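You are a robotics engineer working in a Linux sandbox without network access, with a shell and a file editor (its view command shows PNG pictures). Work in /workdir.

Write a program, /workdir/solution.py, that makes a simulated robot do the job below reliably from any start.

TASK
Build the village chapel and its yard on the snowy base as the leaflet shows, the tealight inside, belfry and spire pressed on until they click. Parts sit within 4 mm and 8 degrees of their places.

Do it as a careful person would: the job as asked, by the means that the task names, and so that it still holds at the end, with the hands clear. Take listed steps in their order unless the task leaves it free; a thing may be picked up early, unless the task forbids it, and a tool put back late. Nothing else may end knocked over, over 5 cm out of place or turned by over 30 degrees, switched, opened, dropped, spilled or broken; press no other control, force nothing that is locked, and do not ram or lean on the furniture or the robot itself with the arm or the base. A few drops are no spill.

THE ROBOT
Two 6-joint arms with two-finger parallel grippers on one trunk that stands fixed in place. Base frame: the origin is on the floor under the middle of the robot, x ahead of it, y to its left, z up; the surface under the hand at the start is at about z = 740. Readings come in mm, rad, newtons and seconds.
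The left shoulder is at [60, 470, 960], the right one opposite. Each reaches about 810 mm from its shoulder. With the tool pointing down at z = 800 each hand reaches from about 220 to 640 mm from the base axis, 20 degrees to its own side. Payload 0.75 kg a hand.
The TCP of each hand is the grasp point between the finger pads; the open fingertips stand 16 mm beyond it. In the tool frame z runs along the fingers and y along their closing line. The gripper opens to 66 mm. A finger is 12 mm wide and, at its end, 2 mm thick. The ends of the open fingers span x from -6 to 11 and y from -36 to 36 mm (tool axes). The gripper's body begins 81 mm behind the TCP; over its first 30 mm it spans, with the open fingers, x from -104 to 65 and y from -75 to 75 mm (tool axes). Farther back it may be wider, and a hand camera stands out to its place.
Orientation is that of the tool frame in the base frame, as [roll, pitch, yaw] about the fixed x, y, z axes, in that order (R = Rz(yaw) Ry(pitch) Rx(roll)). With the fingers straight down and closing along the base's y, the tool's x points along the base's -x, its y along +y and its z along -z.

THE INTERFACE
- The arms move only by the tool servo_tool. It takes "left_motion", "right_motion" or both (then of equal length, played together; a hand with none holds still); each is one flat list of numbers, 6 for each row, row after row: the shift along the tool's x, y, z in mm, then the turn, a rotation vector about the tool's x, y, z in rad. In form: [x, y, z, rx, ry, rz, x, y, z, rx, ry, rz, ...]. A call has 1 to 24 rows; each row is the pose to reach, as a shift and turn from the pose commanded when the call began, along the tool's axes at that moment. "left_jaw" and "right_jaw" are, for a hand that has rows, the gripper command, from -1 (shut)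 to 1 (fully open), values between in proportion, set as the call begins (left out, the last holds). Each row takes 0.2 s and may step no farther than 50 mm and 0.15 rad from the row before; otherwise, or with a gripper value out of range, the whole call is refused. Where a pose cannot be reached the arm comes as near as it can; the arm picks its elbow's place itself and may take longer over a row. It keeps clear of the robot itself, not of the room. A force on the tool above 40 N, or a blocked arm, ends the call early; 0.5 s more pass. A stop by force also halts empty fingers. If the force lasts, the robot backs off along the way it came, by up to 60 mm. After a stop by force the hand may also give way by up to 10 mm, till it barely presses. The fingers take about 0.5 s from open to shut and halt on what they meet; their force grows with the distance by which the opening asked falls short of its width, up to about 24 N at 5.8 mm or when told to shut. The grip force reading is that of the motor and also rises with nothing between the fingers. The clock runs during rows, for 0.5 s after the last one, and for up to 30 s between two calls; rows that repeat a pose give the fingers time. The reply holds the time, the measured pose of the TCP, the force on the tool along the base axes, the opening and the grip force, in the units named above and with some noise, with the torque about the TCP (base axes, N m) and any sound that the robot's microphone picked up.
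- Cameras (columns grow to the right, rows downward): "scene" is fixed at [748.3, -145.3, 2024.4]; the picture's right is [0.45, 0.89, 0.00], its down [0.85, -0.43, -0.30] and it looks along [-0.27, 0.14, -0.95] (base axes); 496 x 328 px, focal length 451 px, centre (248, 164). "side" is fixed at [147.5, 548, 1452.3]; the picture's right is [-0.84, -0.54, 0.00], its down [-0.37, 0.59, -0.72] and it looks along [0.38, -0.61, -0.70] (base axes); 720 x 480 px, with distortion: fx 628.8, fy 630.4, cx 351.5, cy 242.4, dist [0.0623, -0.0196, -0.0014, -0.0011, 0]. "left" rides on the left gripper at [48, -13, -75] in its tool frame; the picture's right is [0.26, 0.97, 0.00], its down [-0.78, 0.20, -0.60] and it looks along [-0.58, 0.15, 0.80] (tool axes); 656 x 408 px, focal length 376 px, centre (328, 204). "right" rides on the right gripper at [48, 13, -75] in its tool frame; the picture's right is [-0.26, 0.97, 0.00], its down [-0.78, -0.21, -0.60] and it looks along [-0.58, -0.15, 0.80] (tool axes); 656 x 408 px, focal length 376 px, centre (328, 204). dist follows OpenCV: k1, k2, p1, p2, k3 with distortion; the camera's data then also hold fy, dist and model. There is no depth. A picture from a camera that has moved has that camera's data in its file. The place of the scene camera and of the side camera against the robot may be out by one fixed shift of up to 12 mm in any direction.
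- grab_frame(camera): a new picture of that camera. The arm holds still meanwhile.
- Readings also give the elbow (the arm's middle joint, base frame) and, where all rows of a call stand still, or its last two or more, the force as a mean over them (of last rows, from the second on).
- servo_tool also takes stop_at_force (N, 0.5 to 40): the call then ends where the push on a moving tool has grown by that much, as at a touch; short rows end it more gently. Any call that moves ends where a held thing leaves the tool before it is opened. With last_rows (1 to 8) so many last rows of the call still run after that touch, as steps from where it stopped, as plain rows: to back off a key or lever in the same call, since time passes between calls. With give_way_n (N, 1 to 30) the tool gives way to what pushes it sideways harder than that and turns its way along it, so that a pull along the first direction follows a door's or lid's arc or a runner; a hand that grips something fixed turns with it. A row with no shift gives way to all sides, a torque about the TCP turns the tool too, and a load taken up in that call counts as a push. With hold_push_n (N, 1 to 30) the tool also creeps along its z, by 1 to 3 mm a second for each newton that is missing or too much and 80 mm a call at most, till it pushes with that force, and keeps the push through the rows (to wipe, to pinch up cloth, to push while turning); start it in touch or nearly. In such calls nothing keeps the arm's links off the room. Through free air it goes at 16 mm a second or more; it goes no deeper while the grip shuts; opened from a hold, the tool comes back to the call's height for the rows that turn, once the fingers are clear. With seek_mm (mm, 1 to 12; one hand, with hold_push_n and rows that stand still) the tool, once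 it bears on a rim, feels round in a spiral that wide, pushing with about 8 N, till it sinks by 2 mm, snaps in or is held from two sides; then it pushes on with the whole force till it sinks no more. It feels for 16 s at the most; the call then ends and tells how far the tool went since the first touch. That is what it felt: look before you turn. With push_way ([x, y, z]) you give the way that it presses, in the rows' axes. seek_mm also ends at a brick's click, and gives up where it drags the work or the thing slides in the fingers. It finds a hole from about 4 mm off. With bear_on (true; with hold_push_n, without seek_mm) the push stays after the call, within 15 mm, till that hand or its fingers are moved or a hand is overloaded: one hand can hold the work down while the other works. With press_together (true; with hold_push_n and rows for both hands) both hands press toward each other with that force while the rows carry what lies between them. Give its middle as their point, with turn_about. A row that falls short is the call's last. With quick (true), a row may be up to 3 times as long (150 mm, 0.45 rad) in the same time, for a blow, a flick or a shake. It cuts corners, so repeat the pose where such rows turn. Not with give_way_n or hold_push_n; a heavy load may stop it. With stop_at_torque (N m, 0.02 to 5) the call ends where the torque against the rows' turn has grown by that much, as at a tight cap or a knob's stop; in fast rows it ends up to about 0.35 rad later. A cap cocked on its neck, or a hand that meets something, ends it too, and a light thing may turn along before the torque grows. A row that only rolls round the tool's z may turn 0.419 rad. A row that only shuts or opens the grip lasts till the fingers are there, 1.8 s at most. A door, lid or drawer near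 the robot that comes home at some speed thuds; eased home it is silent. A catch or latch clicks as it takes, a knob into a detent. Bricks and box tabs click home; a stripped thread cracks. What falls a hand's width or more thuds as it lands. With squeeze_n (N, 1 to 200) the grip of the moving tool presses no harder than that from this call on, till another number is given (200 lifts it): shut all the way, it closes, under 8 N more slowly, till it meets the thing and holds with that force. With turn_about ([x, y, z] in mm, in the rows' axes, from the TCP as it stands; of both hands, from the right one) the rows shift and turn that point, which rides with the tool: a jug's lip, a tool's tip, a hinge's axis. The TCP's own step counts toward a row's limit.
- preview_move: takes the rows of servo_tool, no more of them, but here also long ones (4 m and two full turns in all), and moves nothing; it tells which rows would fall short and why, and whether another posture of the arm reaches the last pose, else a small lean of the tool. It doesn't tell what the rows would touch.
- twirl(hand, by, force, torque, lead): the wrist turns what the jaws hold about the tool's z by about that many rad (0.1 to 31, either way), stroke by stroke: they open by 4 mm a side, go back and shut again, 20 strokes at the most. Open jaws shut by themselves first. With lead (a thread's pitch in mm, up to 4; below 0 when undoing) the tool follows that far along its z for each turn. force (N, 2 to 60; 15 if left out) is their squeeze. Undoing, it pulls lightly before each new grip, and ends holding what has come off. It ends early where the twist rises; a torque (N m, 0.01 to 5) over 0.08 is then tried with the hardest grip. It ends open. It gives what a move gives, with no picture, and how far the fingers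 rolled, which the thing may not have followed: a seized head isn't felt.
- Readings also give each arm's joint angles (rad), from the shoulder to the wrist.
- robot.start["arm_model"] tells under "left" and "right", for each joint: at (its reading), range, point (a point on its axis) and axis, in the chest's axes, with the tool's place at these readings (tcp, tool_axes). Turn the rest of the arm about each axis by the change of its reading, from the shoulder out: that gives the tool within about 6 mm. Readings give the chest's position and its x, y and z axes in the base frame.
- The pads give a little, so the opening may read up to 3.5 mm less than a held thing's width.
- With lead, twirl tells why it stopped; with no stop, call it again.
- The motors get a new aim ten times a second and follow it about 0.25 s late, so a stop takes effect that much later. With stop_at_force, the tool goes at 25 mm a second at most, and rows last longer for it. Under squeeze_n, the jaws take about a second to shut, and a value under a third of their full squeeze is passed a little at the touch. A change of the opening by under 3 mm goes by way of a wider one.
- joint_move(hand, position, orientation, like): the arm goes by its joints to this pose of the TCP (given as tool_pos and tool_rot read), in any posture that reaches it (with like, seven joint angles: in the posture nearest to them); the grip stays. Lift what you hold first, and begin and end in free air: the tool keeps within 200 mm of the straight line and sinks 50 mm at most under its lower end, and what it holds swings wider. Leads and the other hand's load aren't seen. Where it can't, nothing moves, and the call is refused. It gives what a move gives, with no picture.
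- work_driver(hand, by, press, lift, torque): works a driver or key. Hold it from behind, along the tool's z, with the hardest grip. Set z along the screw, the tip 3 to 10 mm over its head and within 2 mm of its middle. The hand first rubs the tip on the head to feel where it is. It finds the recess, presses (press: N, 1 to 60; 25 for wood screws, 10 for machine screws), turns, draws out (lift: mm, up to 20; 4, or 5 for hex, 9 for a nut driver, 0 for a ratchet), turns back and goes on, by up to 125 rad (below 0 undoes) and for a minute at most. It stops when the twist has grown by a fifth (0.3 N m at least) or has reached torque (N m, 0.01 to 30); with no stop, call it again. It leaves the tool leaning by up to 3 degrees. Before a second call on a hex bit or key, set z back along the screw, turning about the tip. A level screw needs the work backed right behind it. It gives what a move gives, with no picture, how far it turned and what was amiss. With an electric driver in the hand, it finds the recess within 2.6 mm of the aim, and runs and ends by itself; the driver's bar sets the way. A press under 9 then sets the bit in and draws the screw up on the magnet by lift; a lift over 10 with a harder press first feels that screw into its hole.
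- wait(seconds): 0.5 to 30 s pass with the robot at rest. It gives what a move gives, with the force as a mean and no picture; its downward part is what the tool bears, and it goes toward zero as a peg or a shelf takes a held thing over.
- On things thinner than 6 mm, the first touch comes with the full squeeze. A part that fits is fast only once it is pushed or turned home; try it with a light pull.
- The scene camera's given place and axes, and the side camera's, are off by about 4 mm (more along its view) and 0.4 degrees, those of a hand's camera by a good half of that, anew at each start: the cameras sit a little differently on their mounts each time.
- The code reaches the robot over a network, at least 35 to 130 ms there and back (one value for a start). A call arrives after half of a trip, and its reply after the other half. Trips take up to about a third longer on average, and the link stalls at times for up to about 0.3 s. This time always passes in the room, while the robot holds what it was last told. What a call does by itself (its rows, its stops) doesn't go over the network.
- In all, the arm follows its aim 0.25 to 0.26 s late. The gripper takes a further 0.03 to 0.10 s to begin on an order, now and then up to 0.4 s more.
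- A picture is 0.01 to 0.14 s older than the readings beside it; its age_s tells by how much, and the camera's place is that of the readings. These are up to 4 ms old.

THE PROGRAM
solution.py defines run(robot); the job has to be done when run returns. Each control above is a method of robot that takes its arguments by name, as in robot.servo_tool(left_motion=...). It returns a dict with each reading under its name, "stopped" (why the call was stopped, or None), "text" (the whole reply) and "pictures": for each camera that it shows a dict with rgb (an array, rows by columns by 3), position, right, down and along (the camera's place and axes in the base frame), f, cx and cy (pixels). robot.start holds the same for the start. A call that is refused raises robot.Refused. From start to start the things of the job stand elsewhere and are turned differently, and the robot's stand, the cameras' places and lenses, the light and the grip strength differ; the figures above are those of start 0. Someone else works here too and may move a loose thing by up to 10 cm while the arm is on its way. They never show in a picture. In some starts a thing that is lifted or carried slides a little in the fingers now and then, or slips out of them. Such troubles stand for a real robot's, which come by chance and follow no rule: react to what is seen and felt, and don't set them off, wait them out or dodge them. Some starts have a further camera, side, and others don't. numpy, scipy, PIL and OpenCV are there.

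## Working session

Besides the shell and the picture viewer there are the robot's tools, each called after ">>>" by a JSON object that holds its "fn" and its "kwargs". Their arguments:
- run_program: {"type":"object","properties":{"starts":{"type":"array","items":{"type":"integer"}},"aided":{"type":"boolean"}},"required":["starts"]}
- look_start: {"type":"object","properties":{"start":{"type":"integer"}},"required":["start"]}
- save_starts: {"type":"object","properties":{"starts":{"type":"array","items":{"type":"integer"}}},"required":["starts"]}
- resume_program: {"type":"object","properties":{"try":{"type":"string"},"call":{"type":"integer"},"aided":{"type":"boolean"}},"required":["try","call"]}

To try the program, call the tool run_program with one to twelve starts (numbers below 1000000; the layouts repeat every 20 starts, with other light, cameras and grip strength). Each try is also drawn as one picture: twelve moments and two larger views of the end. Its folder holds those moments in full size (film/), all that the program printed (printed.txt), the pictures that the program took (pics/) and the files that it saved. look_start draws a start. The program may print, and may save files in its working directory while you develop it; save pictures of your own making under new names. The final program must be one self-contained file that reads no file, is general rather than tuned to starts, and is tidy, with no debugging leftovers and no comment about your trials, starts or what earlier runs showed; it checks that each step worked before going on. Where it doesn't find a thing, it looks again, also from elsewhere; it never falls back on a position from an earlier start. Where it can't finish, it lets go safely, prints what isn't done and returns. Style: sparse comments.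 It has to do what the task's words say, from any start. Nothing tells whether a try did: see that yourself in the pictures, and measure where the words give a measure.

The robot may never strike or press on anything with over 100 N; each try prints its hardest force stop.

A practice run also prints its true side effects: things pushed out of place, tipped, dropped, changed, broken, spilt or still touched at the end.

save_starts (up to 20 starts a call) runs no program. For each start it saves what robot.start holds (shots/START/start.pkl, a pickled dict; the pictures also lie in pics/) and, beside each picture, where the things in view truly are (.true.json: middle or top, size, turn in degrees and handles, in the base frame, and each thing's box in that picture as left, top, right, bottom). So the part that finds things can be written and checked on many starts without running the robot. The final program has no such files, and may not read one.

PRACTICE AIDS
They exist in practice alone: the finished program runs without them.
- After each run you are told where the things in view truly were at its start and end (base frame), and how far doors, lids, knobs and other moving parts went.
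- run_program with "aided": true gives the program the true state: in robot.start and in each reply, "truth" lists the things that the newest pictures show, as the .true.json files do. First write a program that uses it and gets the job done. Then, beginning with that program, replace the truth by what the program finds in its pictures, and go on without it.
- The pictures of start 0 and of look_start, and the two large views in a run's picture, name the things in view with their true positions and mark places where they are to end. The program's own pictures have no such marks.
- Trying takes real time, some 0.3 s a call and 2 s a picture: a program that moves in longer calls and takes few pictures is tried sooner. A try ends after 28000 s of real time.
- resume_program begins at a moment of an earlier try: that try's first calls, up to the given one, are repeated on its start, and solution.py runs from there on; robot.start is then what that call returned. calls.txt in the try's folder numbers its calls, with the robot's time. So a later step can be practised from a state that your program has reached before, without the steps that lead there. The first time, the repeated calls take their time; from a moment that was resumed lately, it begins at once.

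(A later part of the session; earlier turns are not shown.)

View /workdir/view/p.png

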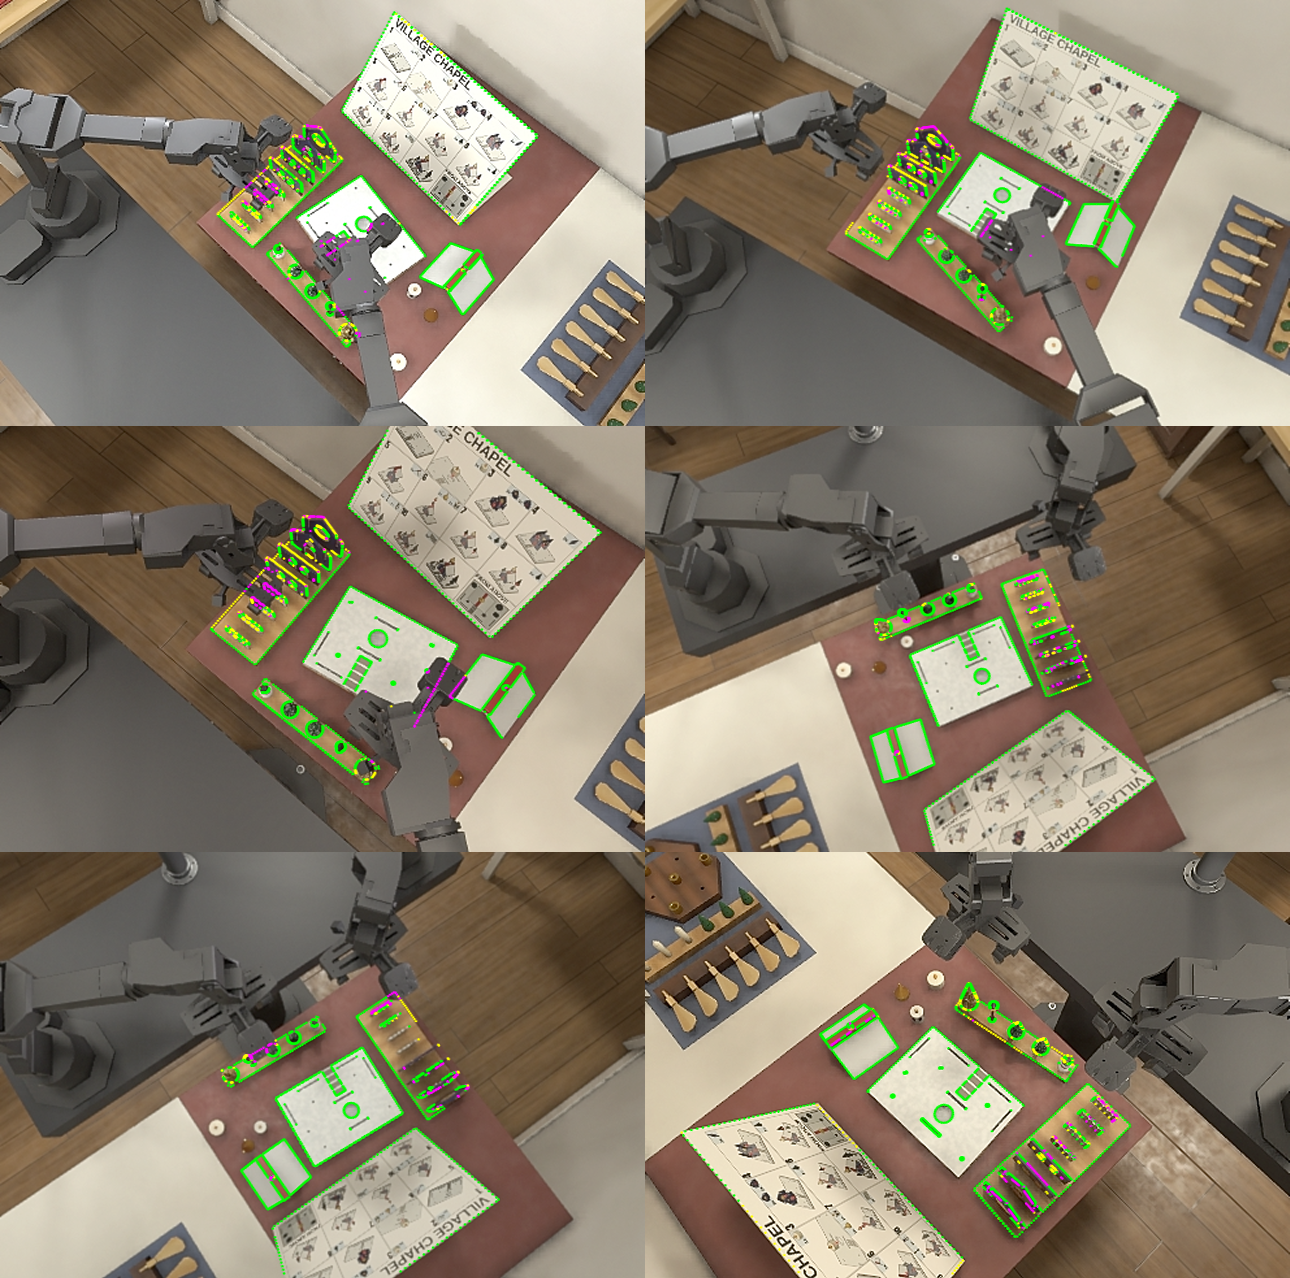

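```bash
cd /workdir; ls; ls src dev runs; wc -l src/*.py dev/*.py; cat src/a_geom.py src/b_kin.py src/c_cam.py
```

```text
dev
pics
runs
shots
solution.py
src
start0
view
dev:
arm0.py
arm1.py
ba.pkl
ba2.pkl
crop.py
dump.py
e1.py
e2.py
eA.py
env.py
env0.py
f1.py
f2.py
f3.py
kin.py
m1.py
m2.py
m3.py
m4.py
model0.py
mont.py
ov.py
plot.py
show.py
sim.py
t1.py
t2.py
t3.py
t4.py
t5.py
t6.py
t7.py
t8.py
viz.py

runs:
002_start0
003_start0
004_start0
004_start1
004_start2
005_start19
006_start0
007_start0
008_start0

src:
a_geom.py
b_kin.py
c_cam.py
d_parts.py
e_world.py
f_arm.py
g_plan.py
   274 src/a_geom.py
    65 src/b_kin.py
   178 src/c_cam.py
   140 src/d_parts.py
   240 src/e_world.py
   186 src/f_arm.py
   170 src/g_plan.py
    22 dev/arm0.py
    80 dev/arm1.py
    15 dev/crop.py
     6 dev/dump.py
    32 dev/e1.py
    13 dev/e2.py
    21 dev/eA.py
     7 dev/env.py
     6 dev/env0.py
    29 dev/f1.py
    43 dev/f2.py
    40 dev/f3.py
    40 dev/kin.py
    13 dev/m1.py
    33 dev/m2.py
    30 dev/m3.py
    24 dev/m4.py
    73 dev/model0.py
    15 dev/mont.py
    14 dev/ov.py
    11 dev/plot.py
    14 dev/show.py
    12 dev/sim.py
    15 dev/t1.py
    14 dev/t2.py
    18 dev/t3.py
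    22 dev/t4.py
    25 dev/t5.py
    12 dev/t6.py
    24 dev/t7.py
    25 dev/t8.py
   134 dev/viz.py
  2135 total
import itertools

import cv2
import numpy as np
from scipy.sparse.csgraph import dijkstra
from scipy.spatial import ConvexHull
from scipy.spatial.transform import Rotation

cv2.setNumThreads(1)
DEG = np.pi / 180
EX, EY, EZ = np.eye(3)
TABLE_Z = 740.0


# ---------------------------------------------------------------- poses

def skew(v):
    return np.array([[0, -v[2], v[1]], [v[2], 0, -v[0]], [-v[1], v[0], 0]])


def expm(w):
    t = np.sqrt(w[0] ** 2 + w[1] ** 2 + w[2] ** 2)
    if t < 1e-12:
        return np.eye(3)
    k = skew(np.asarray(w) / t)
    return np.eye(3) + np.sin(t) * k + (1 - np.cos(t)) * k @ k


def logm(R):
    w = np.array([R[2, 1] - R[1, 2], R[0, 2] - R[2, 0], R[1, 0] - R[0, 1]]) / 2
    sin, cos = np.sqrt(w @ w), (np.trace(R) - 1) / 2
    if cos < -0.9:
        return Rotation.from_matrix(R).as_rotvec()
    return w if sin < 1e-9 else w * np.arctan2(sin, cos) / sin


def pose(p=(0, 0, 0), R=None):
    T = np.eye(4)
    T[:3, 3] = p
    if R is not None:
        T[:3, :3] = R
    return T


def turn(axis, degrees):
    return pose(R=expm(np.asarray(axis, float) * degrees * DEG))


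def inv(T):
    return pose(-T[:3, :3].T @ T[:3, 3], T[:3, :3].T)


def apply(T, X):
    return np.asarray(X) @ T[:3, :3].T + T[:3, 3]


def nudge(T, d):
    """Shift and turn a pose along its own axes."""
    return T @ pose(d[:3], expm(d[3:]))


def between(A, B):
    D = inv(A) @ B
    return np.r_[D[:3, 3], logm(D[:3, :3])]


def carried(T):
    """What a nudge of a frame does to another that is fixed in it at T."""
    A = np.zeros((6, 6))
    A[:3, :3] = A[3:, 3:] = T[:3, :3].T
    A[:3, 3:] = -T[:3, :3].T @ skew(T[:3, 3])
    return A


def raised(T, dz):
    return pose((0, 0, dz)) @ T


def heading(T):
    return np.arctan2(T[1, 0], T[0, 0]) / DEG


def slant(T):
    return np.arccos(np.clip(T[2, 2], -1, 1)) / DEG


def norm(v):
    return np.linalg.norm(v, axis=-1)


# ---------------------------------------------------------------- solids

def inside(poly, P):
    a, b = poly, np.roll(poly, -1, 0)
    x, y = P[:, :1], P[:, 1:2]
    cross = a[:, 0] + (y - a[:, 1]) * (b[:, 0] - a[:, 0]) / (b[:, 1] - a[:, 1] + 1e-12)
    return (((a[:, 1] > y) != (b[:, 1] > y)) & (x < cross)).sum(1) % 2 == 1


def along(a, b, step):
    n = max(1, int(norm(b - a) / step + 0.37))
    return a + (np.arange(n)[:, None] + 0.5) / n * (b - a), np.tile((b - a) / norm(b - a), (n, 1))


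def outline(poly, z, step):
    pts = np.c_[poly, np.full(len(poly), z)]
    return [along(a, b, step) for a, b in zip(pts, np.roll(pts, -1, 0))]


def corners(lo, hi):
    return np.array(list(itertools.product(*zip(lo, hi))), float)


class Prism:
    """A polygon drawn out along its own z, with marks painted on its end faces."""

    def __init__(self, poly, z0, z1, paint, frame=None, marks=(), side=None, step=3.0):
        self.poly, self.z = np.array(poly, float), (z0, z1)
        self.paint, self.side = paint, paint if side is None else side
        self.frame = np.eye(4) if frame is None else frame
        self.marks = [(np.array(p, float), colour, ends) for p, colour, ends in marks]
        self.box = corners(np.r_[self.poly.min(0), z0], np.r_[self.poly.max(0), z1])
        self.rims = []
        for end, z in enumerate(self.z):
            edges = outline(self.poly, z, step)
            edges += [e for p, _, ends in self.marks if end in ends for e in outline(p, z, min(step, 3.0))]
            self.rims += edges
        if z1 - z0 > 1.5:
            self.rims += [along(np.r_[p, z0], np.r_[p, z1], step) for p in self.poly]
        self.rims = [np.vstack(x) for x in zip(*self.rims)]

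    def edges(self, eye):
        return self.rims

    def cast(self, o, D):
        a = self.poly
        e = np.roll(a, -1, 0) - a
        w = a - o[:2]
        den = D[:, :1] * e[:, 1] - D[:, 1:2] * e[:, 0] + 1e-12
        t = (w[:, 0] * e[:, 1] - w[:, 1] * e[:, 0]) / den
        s = (w[:, 0] * D[:, 1:2] - w[:, 1] * D[:, :1]) / den
        z = o[2] + t * D[:, 2:]
        t[(t < 0) | (s < 0) | (s > 1) | (z < self.z[0]) | (z > self.z[1])] = np.inf
        face, t = t.argmin(1) + 2, t.min(1)
        paint = np.full(len(D), self.side)
        if not self.z[0] <= o[2] <= self.z[1]:
            end = int(o[2] > self.z[1])
            tc = (self.z[end] - o[2]) / (D[:, 2] + 1e-12)
            P = o[:2] + tc[:, None] * D[:, :2]
            k = np.flatnonzero((tc > 0) & (tc < t) & inside(a, P))
            t[k], face[k], paint[k] = tc[k], end, self.paint
            for poly, colour, ends in self.marks:
                if end in ends:
                    j = k[((P[k] > poly.min(0)) & (P[k] < poly.max(0))).all(1)]
                    paint[j[inside(poly, P[j])]] = colour
        return t, paint, face


class Lathe:
    """A turned shape: rows of (radius, height, paint of the band up to the next row)."""

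    def __init__(self, rows, frame=None, step=2.0):
        rows = np.array(rows, float)
        self.r, self.h, self.paint = rows[:, 0], rows[:, 1], rows[:-1, 2].astype(int)
        self.frame = np.eye(4) if frame is None else frame
        self.box = corners((-self.r.max(),) * 2 + (self.h.min(),), (self.r.max(),) * 2 + (self.h.max(),))
        self.step = step
        way = np.unwrap(np.arctan2(np.diff(self.h), np.diff(self.r)))
        sharp = np.r_[True, (abs(np.diff(way)) > 0.6) | (np.diff(self.paint) != 0), True]
        self.rings = []
        for r, h in rows[sharp & (self.r > 1), :2]:
            a = np.linspace(0, 2 * np.pi, int(6.3 * r / step + 4.37), endpoint=False)
            self.rings.append((np.c_[r * np.cos(a), r * np.sin(a), h + 0 * a], np.c_[-np.sin(a), np.cos(a), 0 * a]))

    def edges(self, eye):
        found = list(self.rings)
        far, way = np.hypot(eye[0], eye[1]) + 1e-9, np.arctan2(eye[1], eye[0])
        for r0, r1, h0, h1 in zip(self.r, self.r[1:], self.h, self.h[1:]):
            if abs(h1 - h0) > 0.2:
                c = (r0 + (r1 - r0) / (h1 - h0) * (eye[2] - h0)) / far
                for a in (way + np.arccos(c), way - np.arccos(c)) if abs(c) < 1 else ():
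                    u = np.array([np.cos(a), np.sin(a)])
                    found.append(along(np.r_[r0 * u, h0], np.r_[r1 * u, h1], self.step))
        return [np.vstack(x) for x in zip(*found)]

    def cast(self, o, D):
        r0, r1, h0, h1 = self.r[:-1], self.r[1:], self.h[:-1], self.h[1:]
        flat = abs(h1 - h0) < 1e-6
        k = (r1 - r0) / np.where(flat, 1, h1 - h0)
        c0, dz = r0 + k * (o[2] - h0), D[:, 2:] + 1e-12
        A = (D[:, :2] ** 2).sum(1)[:, None] - (k * dz) ** 2
        B = (D[:, :2] @ o[:2])[:, None] - c0 * k * dz
        disc = B * B - A * (o[:2] @ o[:2] - c0 * c0)
        best = np.full(A.shape, np.inf)
        for sign in (-1, 1):
            t = (-B + sign * np.sqrt(np.maximum(disc, 0))) / (A + 1e-15)
            z = o[2] + t * dz
            best = np.where((disc > 0) & (t > 0) & ((z - h0) * (z - h1) <= 0) & (t < best), t, best)
        t = (h0[flat] - o[2]) / dz
        r = np.hypot(o[0] + t * D[:, :1], o[1] + t * D[:, 1:2])
        best[:, flat] = np.where((t > 0) & ((r - r0[flat]) * (r - r1[flat]) <= 0), t, np.inf)
        band = best.argmin(1)
        return best.min(1), self.paint[band], flat[band] * (band + 1)


class Hull:
    """A convex solid, to be seen or to be kept clear of."""

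    def __init__(self, points, paint=0, traced=None):
        hull = ConvexHull(points)
        self.points, self.faces, self.equations = hull.points, hull.simplices, hull.equations
        self.neighbours = hull.neighbors
        self.planes = np.unique(hull.equations.round(5), axis=0)
        self.box = hull.points[hull.vertices]
        self.middle = (self.box.min(0) + self.box.max(0)) / 2
        self.radius = norm(self.box - self.middle).max()
        self.frame, self.paint, self.traced = np.eye(4), paint, traced

    def distance(self, X):
        return (X @ self.planes[:, :3].T + self.planes[:, 3]).max(-1)

    def cloud(self, step):
        found = []
        for a, b, c in self.points[self.faces]:
            n = int(max(norm(a - b), norm(b - c), norm(c - a)) / step * 2) + 1
            i, j = np.array([(i, j) for i in range(n + 1) for j in range(n + 1 - i)]).T[:, :, None] / n
            found.append(a + i * (b - a) + j * (c - a))
        X = np.vstack(found)
        X = X[np.argsort(-np.sum(X @ self.planes[:, :3].T + self.planes[:, 3] > -0.01, 1), kind="stable")]
        return X[np.unique(np.floor(X / step), axis=0, return_index=True)[1]]

    def edges(self, eye):
        found = [(np.zeros((0, 3)), np.zeros((0, 3)))]
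        front = self.equations[:, :3] @ eye + self.equations[:, 3] > 0
        for i in np.flatnonzero(front) if self.traced is not None else ():
            for j in np.flatnonzero(~front[self.neighbours[i]]):
                X, way = along(*self.points[np.delete(self.faces[i], j)], 1.2)
                found.append((X[X[:, 2] > self.traced], way[X[:, 2] > self.traced]))
        return [np.vstack(x) for x in zip(*found)]

    def cast(self, o, D):
        slope = D @ self.planes[:, :3].T + 1e-12
        t = -(self.planes[:, :3] @ o + self.planes[:, 3]) / slope
        enter, leave = np.where(slope < 0, t, 0).max(1), np.where(slope > 0, t, np.inf).min(1)
        return np.where(enter < leave, enter, np.inf), np.full(len(D), self.paint), np.zeros(len(D), int)


def block(x, y, z):
    return corners(*zip(x, y, z))


def rounded(*rows):
    """Points round a turned shape, from rows of (radius, height)."""
    return np.array([(x, y, z) for r, z in rows for x, y in disc(0, 0, 1.02 * r, 12)])


def rect(x, y, w, h):
    return [(x - w / 2, y - h / 2), (x + w / 2, y - h / 2), (x + w / 2, y + h / 2), (x - w / 2, y + h / 2)]


def disc(x, y, r, n=16, span=(0, 360)):
    a = np.linspace(span[0], span[1], n, endpoint=span[1] - span[0] < 360) * DEG
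    return list(zip(x + r * np.cos(a), y + r * np.sin(a)))


def arch(x, y0, y1, r):
    return [(x - r, y0), (x + r, y0)] + disc(x, y1 - r, r, 7, (0, 180))


def mirrored(half):
    return list(half) + [(-x, y) for x, y in half[::-1] if x > 0]


UPRIGHT = turn(EX, 90)


# ---------------------------------------------------------------- arm geometry

SIDES = ("left", "right")
LINKS = np.array([[0, 0, 0], [0, 0, 0], [59.55, 0, 300], [0, 0, 200], [0, 0, 100], [0, 0, 0]])
UPPER, FORE, HAND = np.hypot(59.55, 300), 300.0, 200.0
ELBOW = np.arctan2(59.55, 300)
Q_LOW = np.array([-2.9, -1.7, ELBOW + 0.02, -2.95, -1.75, -2.95])
Q_HIGH = np.array([2.9, 1.19, 2.9, 2.95, 2.1, 2.95])


class Chain:
    """The six joints of one arm."""

    def __init__(self, side):
        self.sign = -1 if side == "left" else 1
        self.shoulder = np.array([60.0, -470.0 * self.sign, 960.0])
        self.axes = np.array([EZ * self.sign, EY, EY, EZ * self.sign, EY, EZ * self.sign])

    def joints(self, q):
        """Tool pose, and a point and the direction of each joint's axis."""
        R, p = np.eye(3), self.shoulder
        points, axes = np.empty((6, 3)), np.empty((6, 3))
        for i, axis in enumerate(self.axes):
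            points[i] = p = p + R @ LINKS[i]
            axes[i] = R @ axis
            c, s = np.cos(q[i]), np.sin(q[i]) * axis.sum()
            R = R @ np.array([[c, -s, 0], [s, c, 0], [0, 0, 1]] if axis[2] else [[c, 0, s], [0, 1, 0], [-s, 0, c]])
        return pose(p + HAND * R[:, 2], R), points, axes

    def tool(self, q):
        return self.joints(q)[0]

    def jacobian(self, q):
        """Shift and turn of the tool, along its own axes, for each joint."""
        T, points, axes = self.joints(q)
        return np.vstack([(np.cross(axes, T[:3, 3] - points) @ T[:3, :3]).T, (axes @ T[:3, :3]).T])

    def solve(self, T, near=None):
        """Elbow-up joint angles for a tool pose, or None."""
        w = T[:3, 3] - HAND * T[:3, 2] - self.shoulder
        bend = (w @ w - UPPER ** 2 - FORE ** 2) / (2 * UPPER * FORE)
        if abs(bend) >= 1:
            return None
        bend, swing = np.arccos(bend), np.arctan2(w[1], w[0])
        lift = np.arctan2(np.hypot(w[0], w[1]), w[2]) - np.arctan2(FORE * np.sin(bend), UPPER + FORE * np.cos(bend))
        M = (expm((0, 0, swing)) @ expm((0, lift + bend, 0))).T @ T[:3, :3]
        near = np.array([0, 0, 0, 0, 1, 0]) if near is None else near
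        options = []
        for s in (1, -1):
            q = np.array([swing, lift - ELBOW, bend + ELBOW, np.arctan2(s * M[1, 2], s * M[0, 2]),
                          s * np.arccos(np.clip(M[2, 2], -1, 1)), np.arctan2(s * M[2, 1], -s * M[2, 0])])
            q[[0, 3, 5]] *= self.sign
            options.append(q)
        q = min(options, key=lambda q: abs(q - near)[3:5].sum())
        return q if ((q > Q_LOW) & (q < Q_HIGH)).all() else None

    def read(self, reading, side):
        """Joint angles from a reading, refined by its tool pose."""
        q = np.delete(reading[side + "_joint angles"], 2)
        T = pose(reading[side + "_tool_pos"], Rotation.from_euler("xyz", reading[side + "_tool_rot"]).as_matrix())
        scale = np.array([1 / 0.13] * 3 + [1 / 0.0008] * 3)
        J = self.jacobian(q) * scale[:, None]
        return q + np.linalg.solve(J.T @ J + np.eye(6) / 0.0006 ** 2, J.T @ (between(self.tool(q), T) * scale))


# ---------------------------------------------------------------- pictures

PAINTS = [  # usual colour, and the spread of its red/green, blue/green and brightness, in logarithms
    ((128, 128, 128), (1, 1, 1)),
    ((30, 30, 30), (0.1, 0.1, 0.5)),
    ((120, 70, 62), (0.13, 0.08, 0.4)),
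    ((195, 195, 182), (0.06, 0.07, 0.25)),
    ((55, 55, 50), (0.08, 0.1, 0.55)),
    ((125, 115, 95), (0.06, 0.08, 0.3)),
    ((185, 135, 75), (0.1, 0.15, 0.45)),
    ((52, 52, 85), (0.1, 0.16, 0.45)),
    ((165, 120, 35), (0.12, 0.3, 0.45)),
    ((170, 165, 155), (0.07, 0.08, 0.35)),
    ((140, 35, 30), (0.22, 0.12, 0.4)),
    ((35, 33, 30), (0.1, 0.1, 0.5)),
    ((40, 60, 42), (0.15, 0.15, 0.5)),
    ((125, 100, 50), (0.12, 0.2, 0.5)),
    ((110, 110, 102), (0.07, 0.08, 0.4)),
    ((120, 105, 92), (0.12, 0.1, 0.5)),
    ((175, 168, 150), (0.07, 0.08, 0.35)),
    ((42, 40, 37), (0.09, 0.09, 0.45))]
(ANY, HIDDEN, TABLE, SNOW, HOLE, STONE, WOOD, BLUE, GOLD, WHITE, RED, BLACK, GREEN, TINSEL, SHADE, WAX, PAPER,
 FINGER) = range(len(PAINTS))


def log_colour(rgb):
    L = np.log(np.maximum(rgb, 0) + 12.0)
    return np.stack([L[..., 0] - L[..., 1], L[..., 2] - L[..., 1], L.mean(-1)], -1)


PAINT_MEAN = log_colour(np.array([rgb for rgb, _ in PAINTS], float))
PAINT_SPREAD = np.array([spread for _, spread in PAINTS])


class Picture:
    def __init__(self, data):
        rgb, self.f, self.c = data["rgb"], float(data["f"]), np.array([data["cx"], data["cy"]], float) - 0.5
        if data.get("dist") is not None:
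            K = np.array([[self.f, 0, self.c[0]], [0, data.get("fy", self.f), self.c[1]], [0, 0, 1]])
            plain = K.copy()
            plain[1, 1] = self.f
            rgb = cv2.undistort(np.ascontiguousarray(rgb), K, np.array(data["dist"], float), None, plain)
        self.rgb = np.ascontiguousarray(rgb, np.float32)
        self.size = np.array(rgb.shape[1::-1])
        u, _, v = np.linalg.svd(np.array([data["right"], data["down"], data["along"]], float).T)
        self.T = pose(data["position"], u @ v)
        self.cast, self.maps = np.zeros(3), {}

    def project(self, Xc):
        return self.f * Xc[..., :2] / np.maximum(Xc[..., 2:], 1e-3) + self.c

    def rays(self, uv):
        return np.c_[(uv - self.c) / self.f, np.ones(len(uv))]

    def sample(self, uv):
        uv = uv.astype(np.float32)
        return cv2.remap(self.rgb, uv[..., 0], uv[..., 1], cv2.INTER_LINEAR, borderMode=cv2.BORDER_REPLICATE)

    def within(self, uv, rim=3):
        return ((uv > rim) & (uv < self.size - 1 - rim)).all(-1)

    def trace(self, T, items, uv):
        """Depth, paint, item and face that the model shows at these pixels of a camera at T."""
        D = self.rays(uv)
        down = D @ T[2, :3]
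        depth = np.where(down < -1e-3, (TABLE_Z - T[2, 3]) / np.minimum(down, -1e-3), 1e5)
        x, y = T[:2, 3:] + T[:2, :3] @ D.T * depth
        paint = np.where((x > 250) & (x < 800) & (y > -320) & (y < 275), TABLE, ANY)
        item, face = np.full(len(uv), -1), np.zeros(len(uv), int)
        back = inv(T)
        for i, (solids, where) in enumerate(items):
            for j, solid in enumerate(solids):
                M = back @ where @ solid.frame
                box = apply(M, solid.box)
                if box[:, 2].max() < 5:
                    continue
                k = np.arange(len(uv))
                if box[:, 2].min() > 1:
                    box = self.project(box)
                    k = np.flatnonzero(((uv >= box.min(0)) & (uv <= box.max(0))).all(1))
                if len(k):
                    t, p, f = solid.cast(-M[:3, 3] @ M[:3, :3], D[k] @ M[:3, :3])
                    hit = t < depth[k]
                    k = k[hit]
                    depth[k], paint[k], item[k], face[k] = t[hit], p[hit], i, f[hit] + 100 * j
        return depth, paint, item, face

    def likeness(self, rgb, paint):
        """From 0 to 1: how well these colours go with these paints."""
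        d = (log_colour(rgb) - self.cast - PAINT_MEAN[paint]) / PAINT_SPREAD[paint]
        return np.where(paint == ANY, 0.5, (1 + (d * d).sum(-1) / 6) ** -2.5)

    def paint_map(self, paint):
        if paint not in self.maps:
            like = self.likeness(cv2.GaussianBlur(self.rgb, (0, 0), 1.0), np.array(paint)) ** 0.5
            self.maps[paint] = np.pad(like.astype(np.float32)[1:-1, 1:-1], 1)
        return self.maps[paint]


class Edges:
    """The model's edge points that a camera should see, with the paints on their two sides."""

    def __init__(self, pic, T, items, wanted, most=260):
        back = inv(T)
        X, way, owner = [np.zeros((0, 3))], [np.zeros((0, 3))], [np.zeros(0, int)]
        for i in wanted:
            solids, where = items[i]
            for solid in solids:
                x, w = solid.edges(apply(inv(where @ solid.frame), T[:3, 3]))
                X.append(apply(solid.frame, x))
                way.append(w @ solid.frame[:3, :3].T)
                owner.append(np.full(len(x), i))
        X, way, owner = np.vstack(X), np.vstack(way), np.concatenate(owner)
        M = np.array([back @ where for _, where in items])[owner]
        Xc = np.einsum("nij,nj->ni", M[:, :3, :3], X) + M[:, :3, 3]
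        uv = pic.project(Xc)
        t = pic.project(Xc + 0.1 * np.einsum("nij,nj->ni", M[:, :3, :3], way)) - uv
        k = np.flatnonzero((Xc[:, 2] > 25) & pic.within(uv) & (norm(t) * Xc[:, 2] > 0.025 * pic.f))
        k = k[pic.trace(T, items, uv[k])[0] > Xc[k, 2] - 0.7]
        n = t[k, ::-1] * [-1, 1] / norm(t[k])[:, None]
        depth, paint, item, face = (a.reshape(4, -1) for a in pic.trace(
            T, items, np.vstack([uv[k] + s * n for s in (-0.6, 0.6, -2.2, 2.2)])))
        good = (paint[0] == paint[2]) & (paint[1] == paint[3]) & (paint != HIDDEN).all(0)
        own = item[:2] == owner[k]
        good &= (own | (depth[:2] > Xc[k, 2] - 3)).all(0) & own.any(0)
        crease = paint[0] == paint[1]
        good &= ~crease | (((face[0] != face[1]) | (item[0] != item[1])) & (face[0] == face[2]) & (face[1] == face[3]))
        for i in wanted:
            mine = np.flatnonzero(good & (owner[k] == i))
            if len(mine) > most:
                good[mine] = False
                good[mine[np.linspace(0, len(mine) - 1, most).astype(int)]] = True
        self.index = k = k[good]
        self.X, self.owner, self.uv, self.n = X[k], owner[k], uv[k], n[good]
        self.paint, self.crease = paint[:2, good], crease[good]

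    def match(self, pic, uv, reach):
        """Offset along each normal to the best-fitting edge in the picture, and its quality."""
        if not len(uv):
            return np.zeros(0), np.zeros(0)
        half = int(np.ceil(2 * np.max(reach))) + 5
        s = np.arange(-half, half + 1) / 2
        line = uv[:, None] + s[:, None] * self.n[:, None]
        side = (self.n[:, ::-1] * [0.8, -0.8])[:, None]
        rgb = (pic.sample(line) + pic.sample(line + side) + pic.sample(line - side)) / 3
        step = norm(rgb[:, 6:-4] - rgb[:, 4:-6])
        wide = norm(rgb[:, 7:-3] - rgb[:, 3:-7])
        slope = step + 0.5 * wide
        lo, hi = rgb[:, 1:-9], rgb[:, 9:-1]
        contrast = norm(hi - lo) / (norm(hi + lo) / 2 + 30)
        a, b = self.paint[:, :, None]
        right = pic.likeness(lo, a) * pic.likeness(hi, b)
        wrong = pic.likeness(lo, b) * pic.likeness(hi, a)
        quality = right ** 0.35 * np.minimum(2 * right / (right + wrong + 1e-9), 1) * contrast / (contrast + 0.12)
        peak = np.zeros(slope.shape, bool)
        peak[:, 1:-1] = (slope[:, 1:-1] >= slope[:, :-2]) & (slope[:, 1:-1] > slope[:, 2:]) & (slope[:, 1:-1] > 7)
        peak &= slope > 0.6 * cv2.dilate(slope, np.ones((1, 9), np.uint8))
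        s = s[5:-5] / np.reshape(reach, (-1, 1))
        j = np.argmax(quality * peak * (abs(s) <= 1) * (1 - 0.5 * s * s), 1)
        i = np.arange(len(j))
        found = quality[i, j] * peak[i, j]
        j = np.clip(j, 1, slope.shape[1] - 2)
        y0, y1, y2 = slope[i, j - 1], slope[i, j], slope[i, j + 1]
        return (j + 5 - half + np.clip(0.5 * (y0 - y2) / (y0 - 2 * y1 + y2 - 1e-9), -1, 1)) / 2, found

    def agreement(self, pic, Xc, ways, grid, gap=2.2):
        """How well the paints change across the edges, for each shift of the points by grid times ways."""
        k = np.flatnonzero(~self.crease)
        k = k[np.linspace(0, len(k) - 1, min(len(k), 130)).astype(int)]
        score, grid = np.zeros(len(grid), np.float32), grid.astype(np.float32)
        for i in k:
            uv = pic.project(grid @ ways[i].T.astype(np.float32) + Xc[i].astype(np.float32))
            (x0, y0), (x1, y1) = (np.clip(uv + 0.5 + s * gap * self.n[i], 0, pic.size - 1).astype(int).T for s in (-1, 1))
            a, b = (pic.paint_map(p) for p in self.paint[:, i])
            score += np.maximum(a[y0, x0] * b[y1, x1] - b[y0, x0] * a[y1, x1], 0)
        return score / max(len(k), 1)
```

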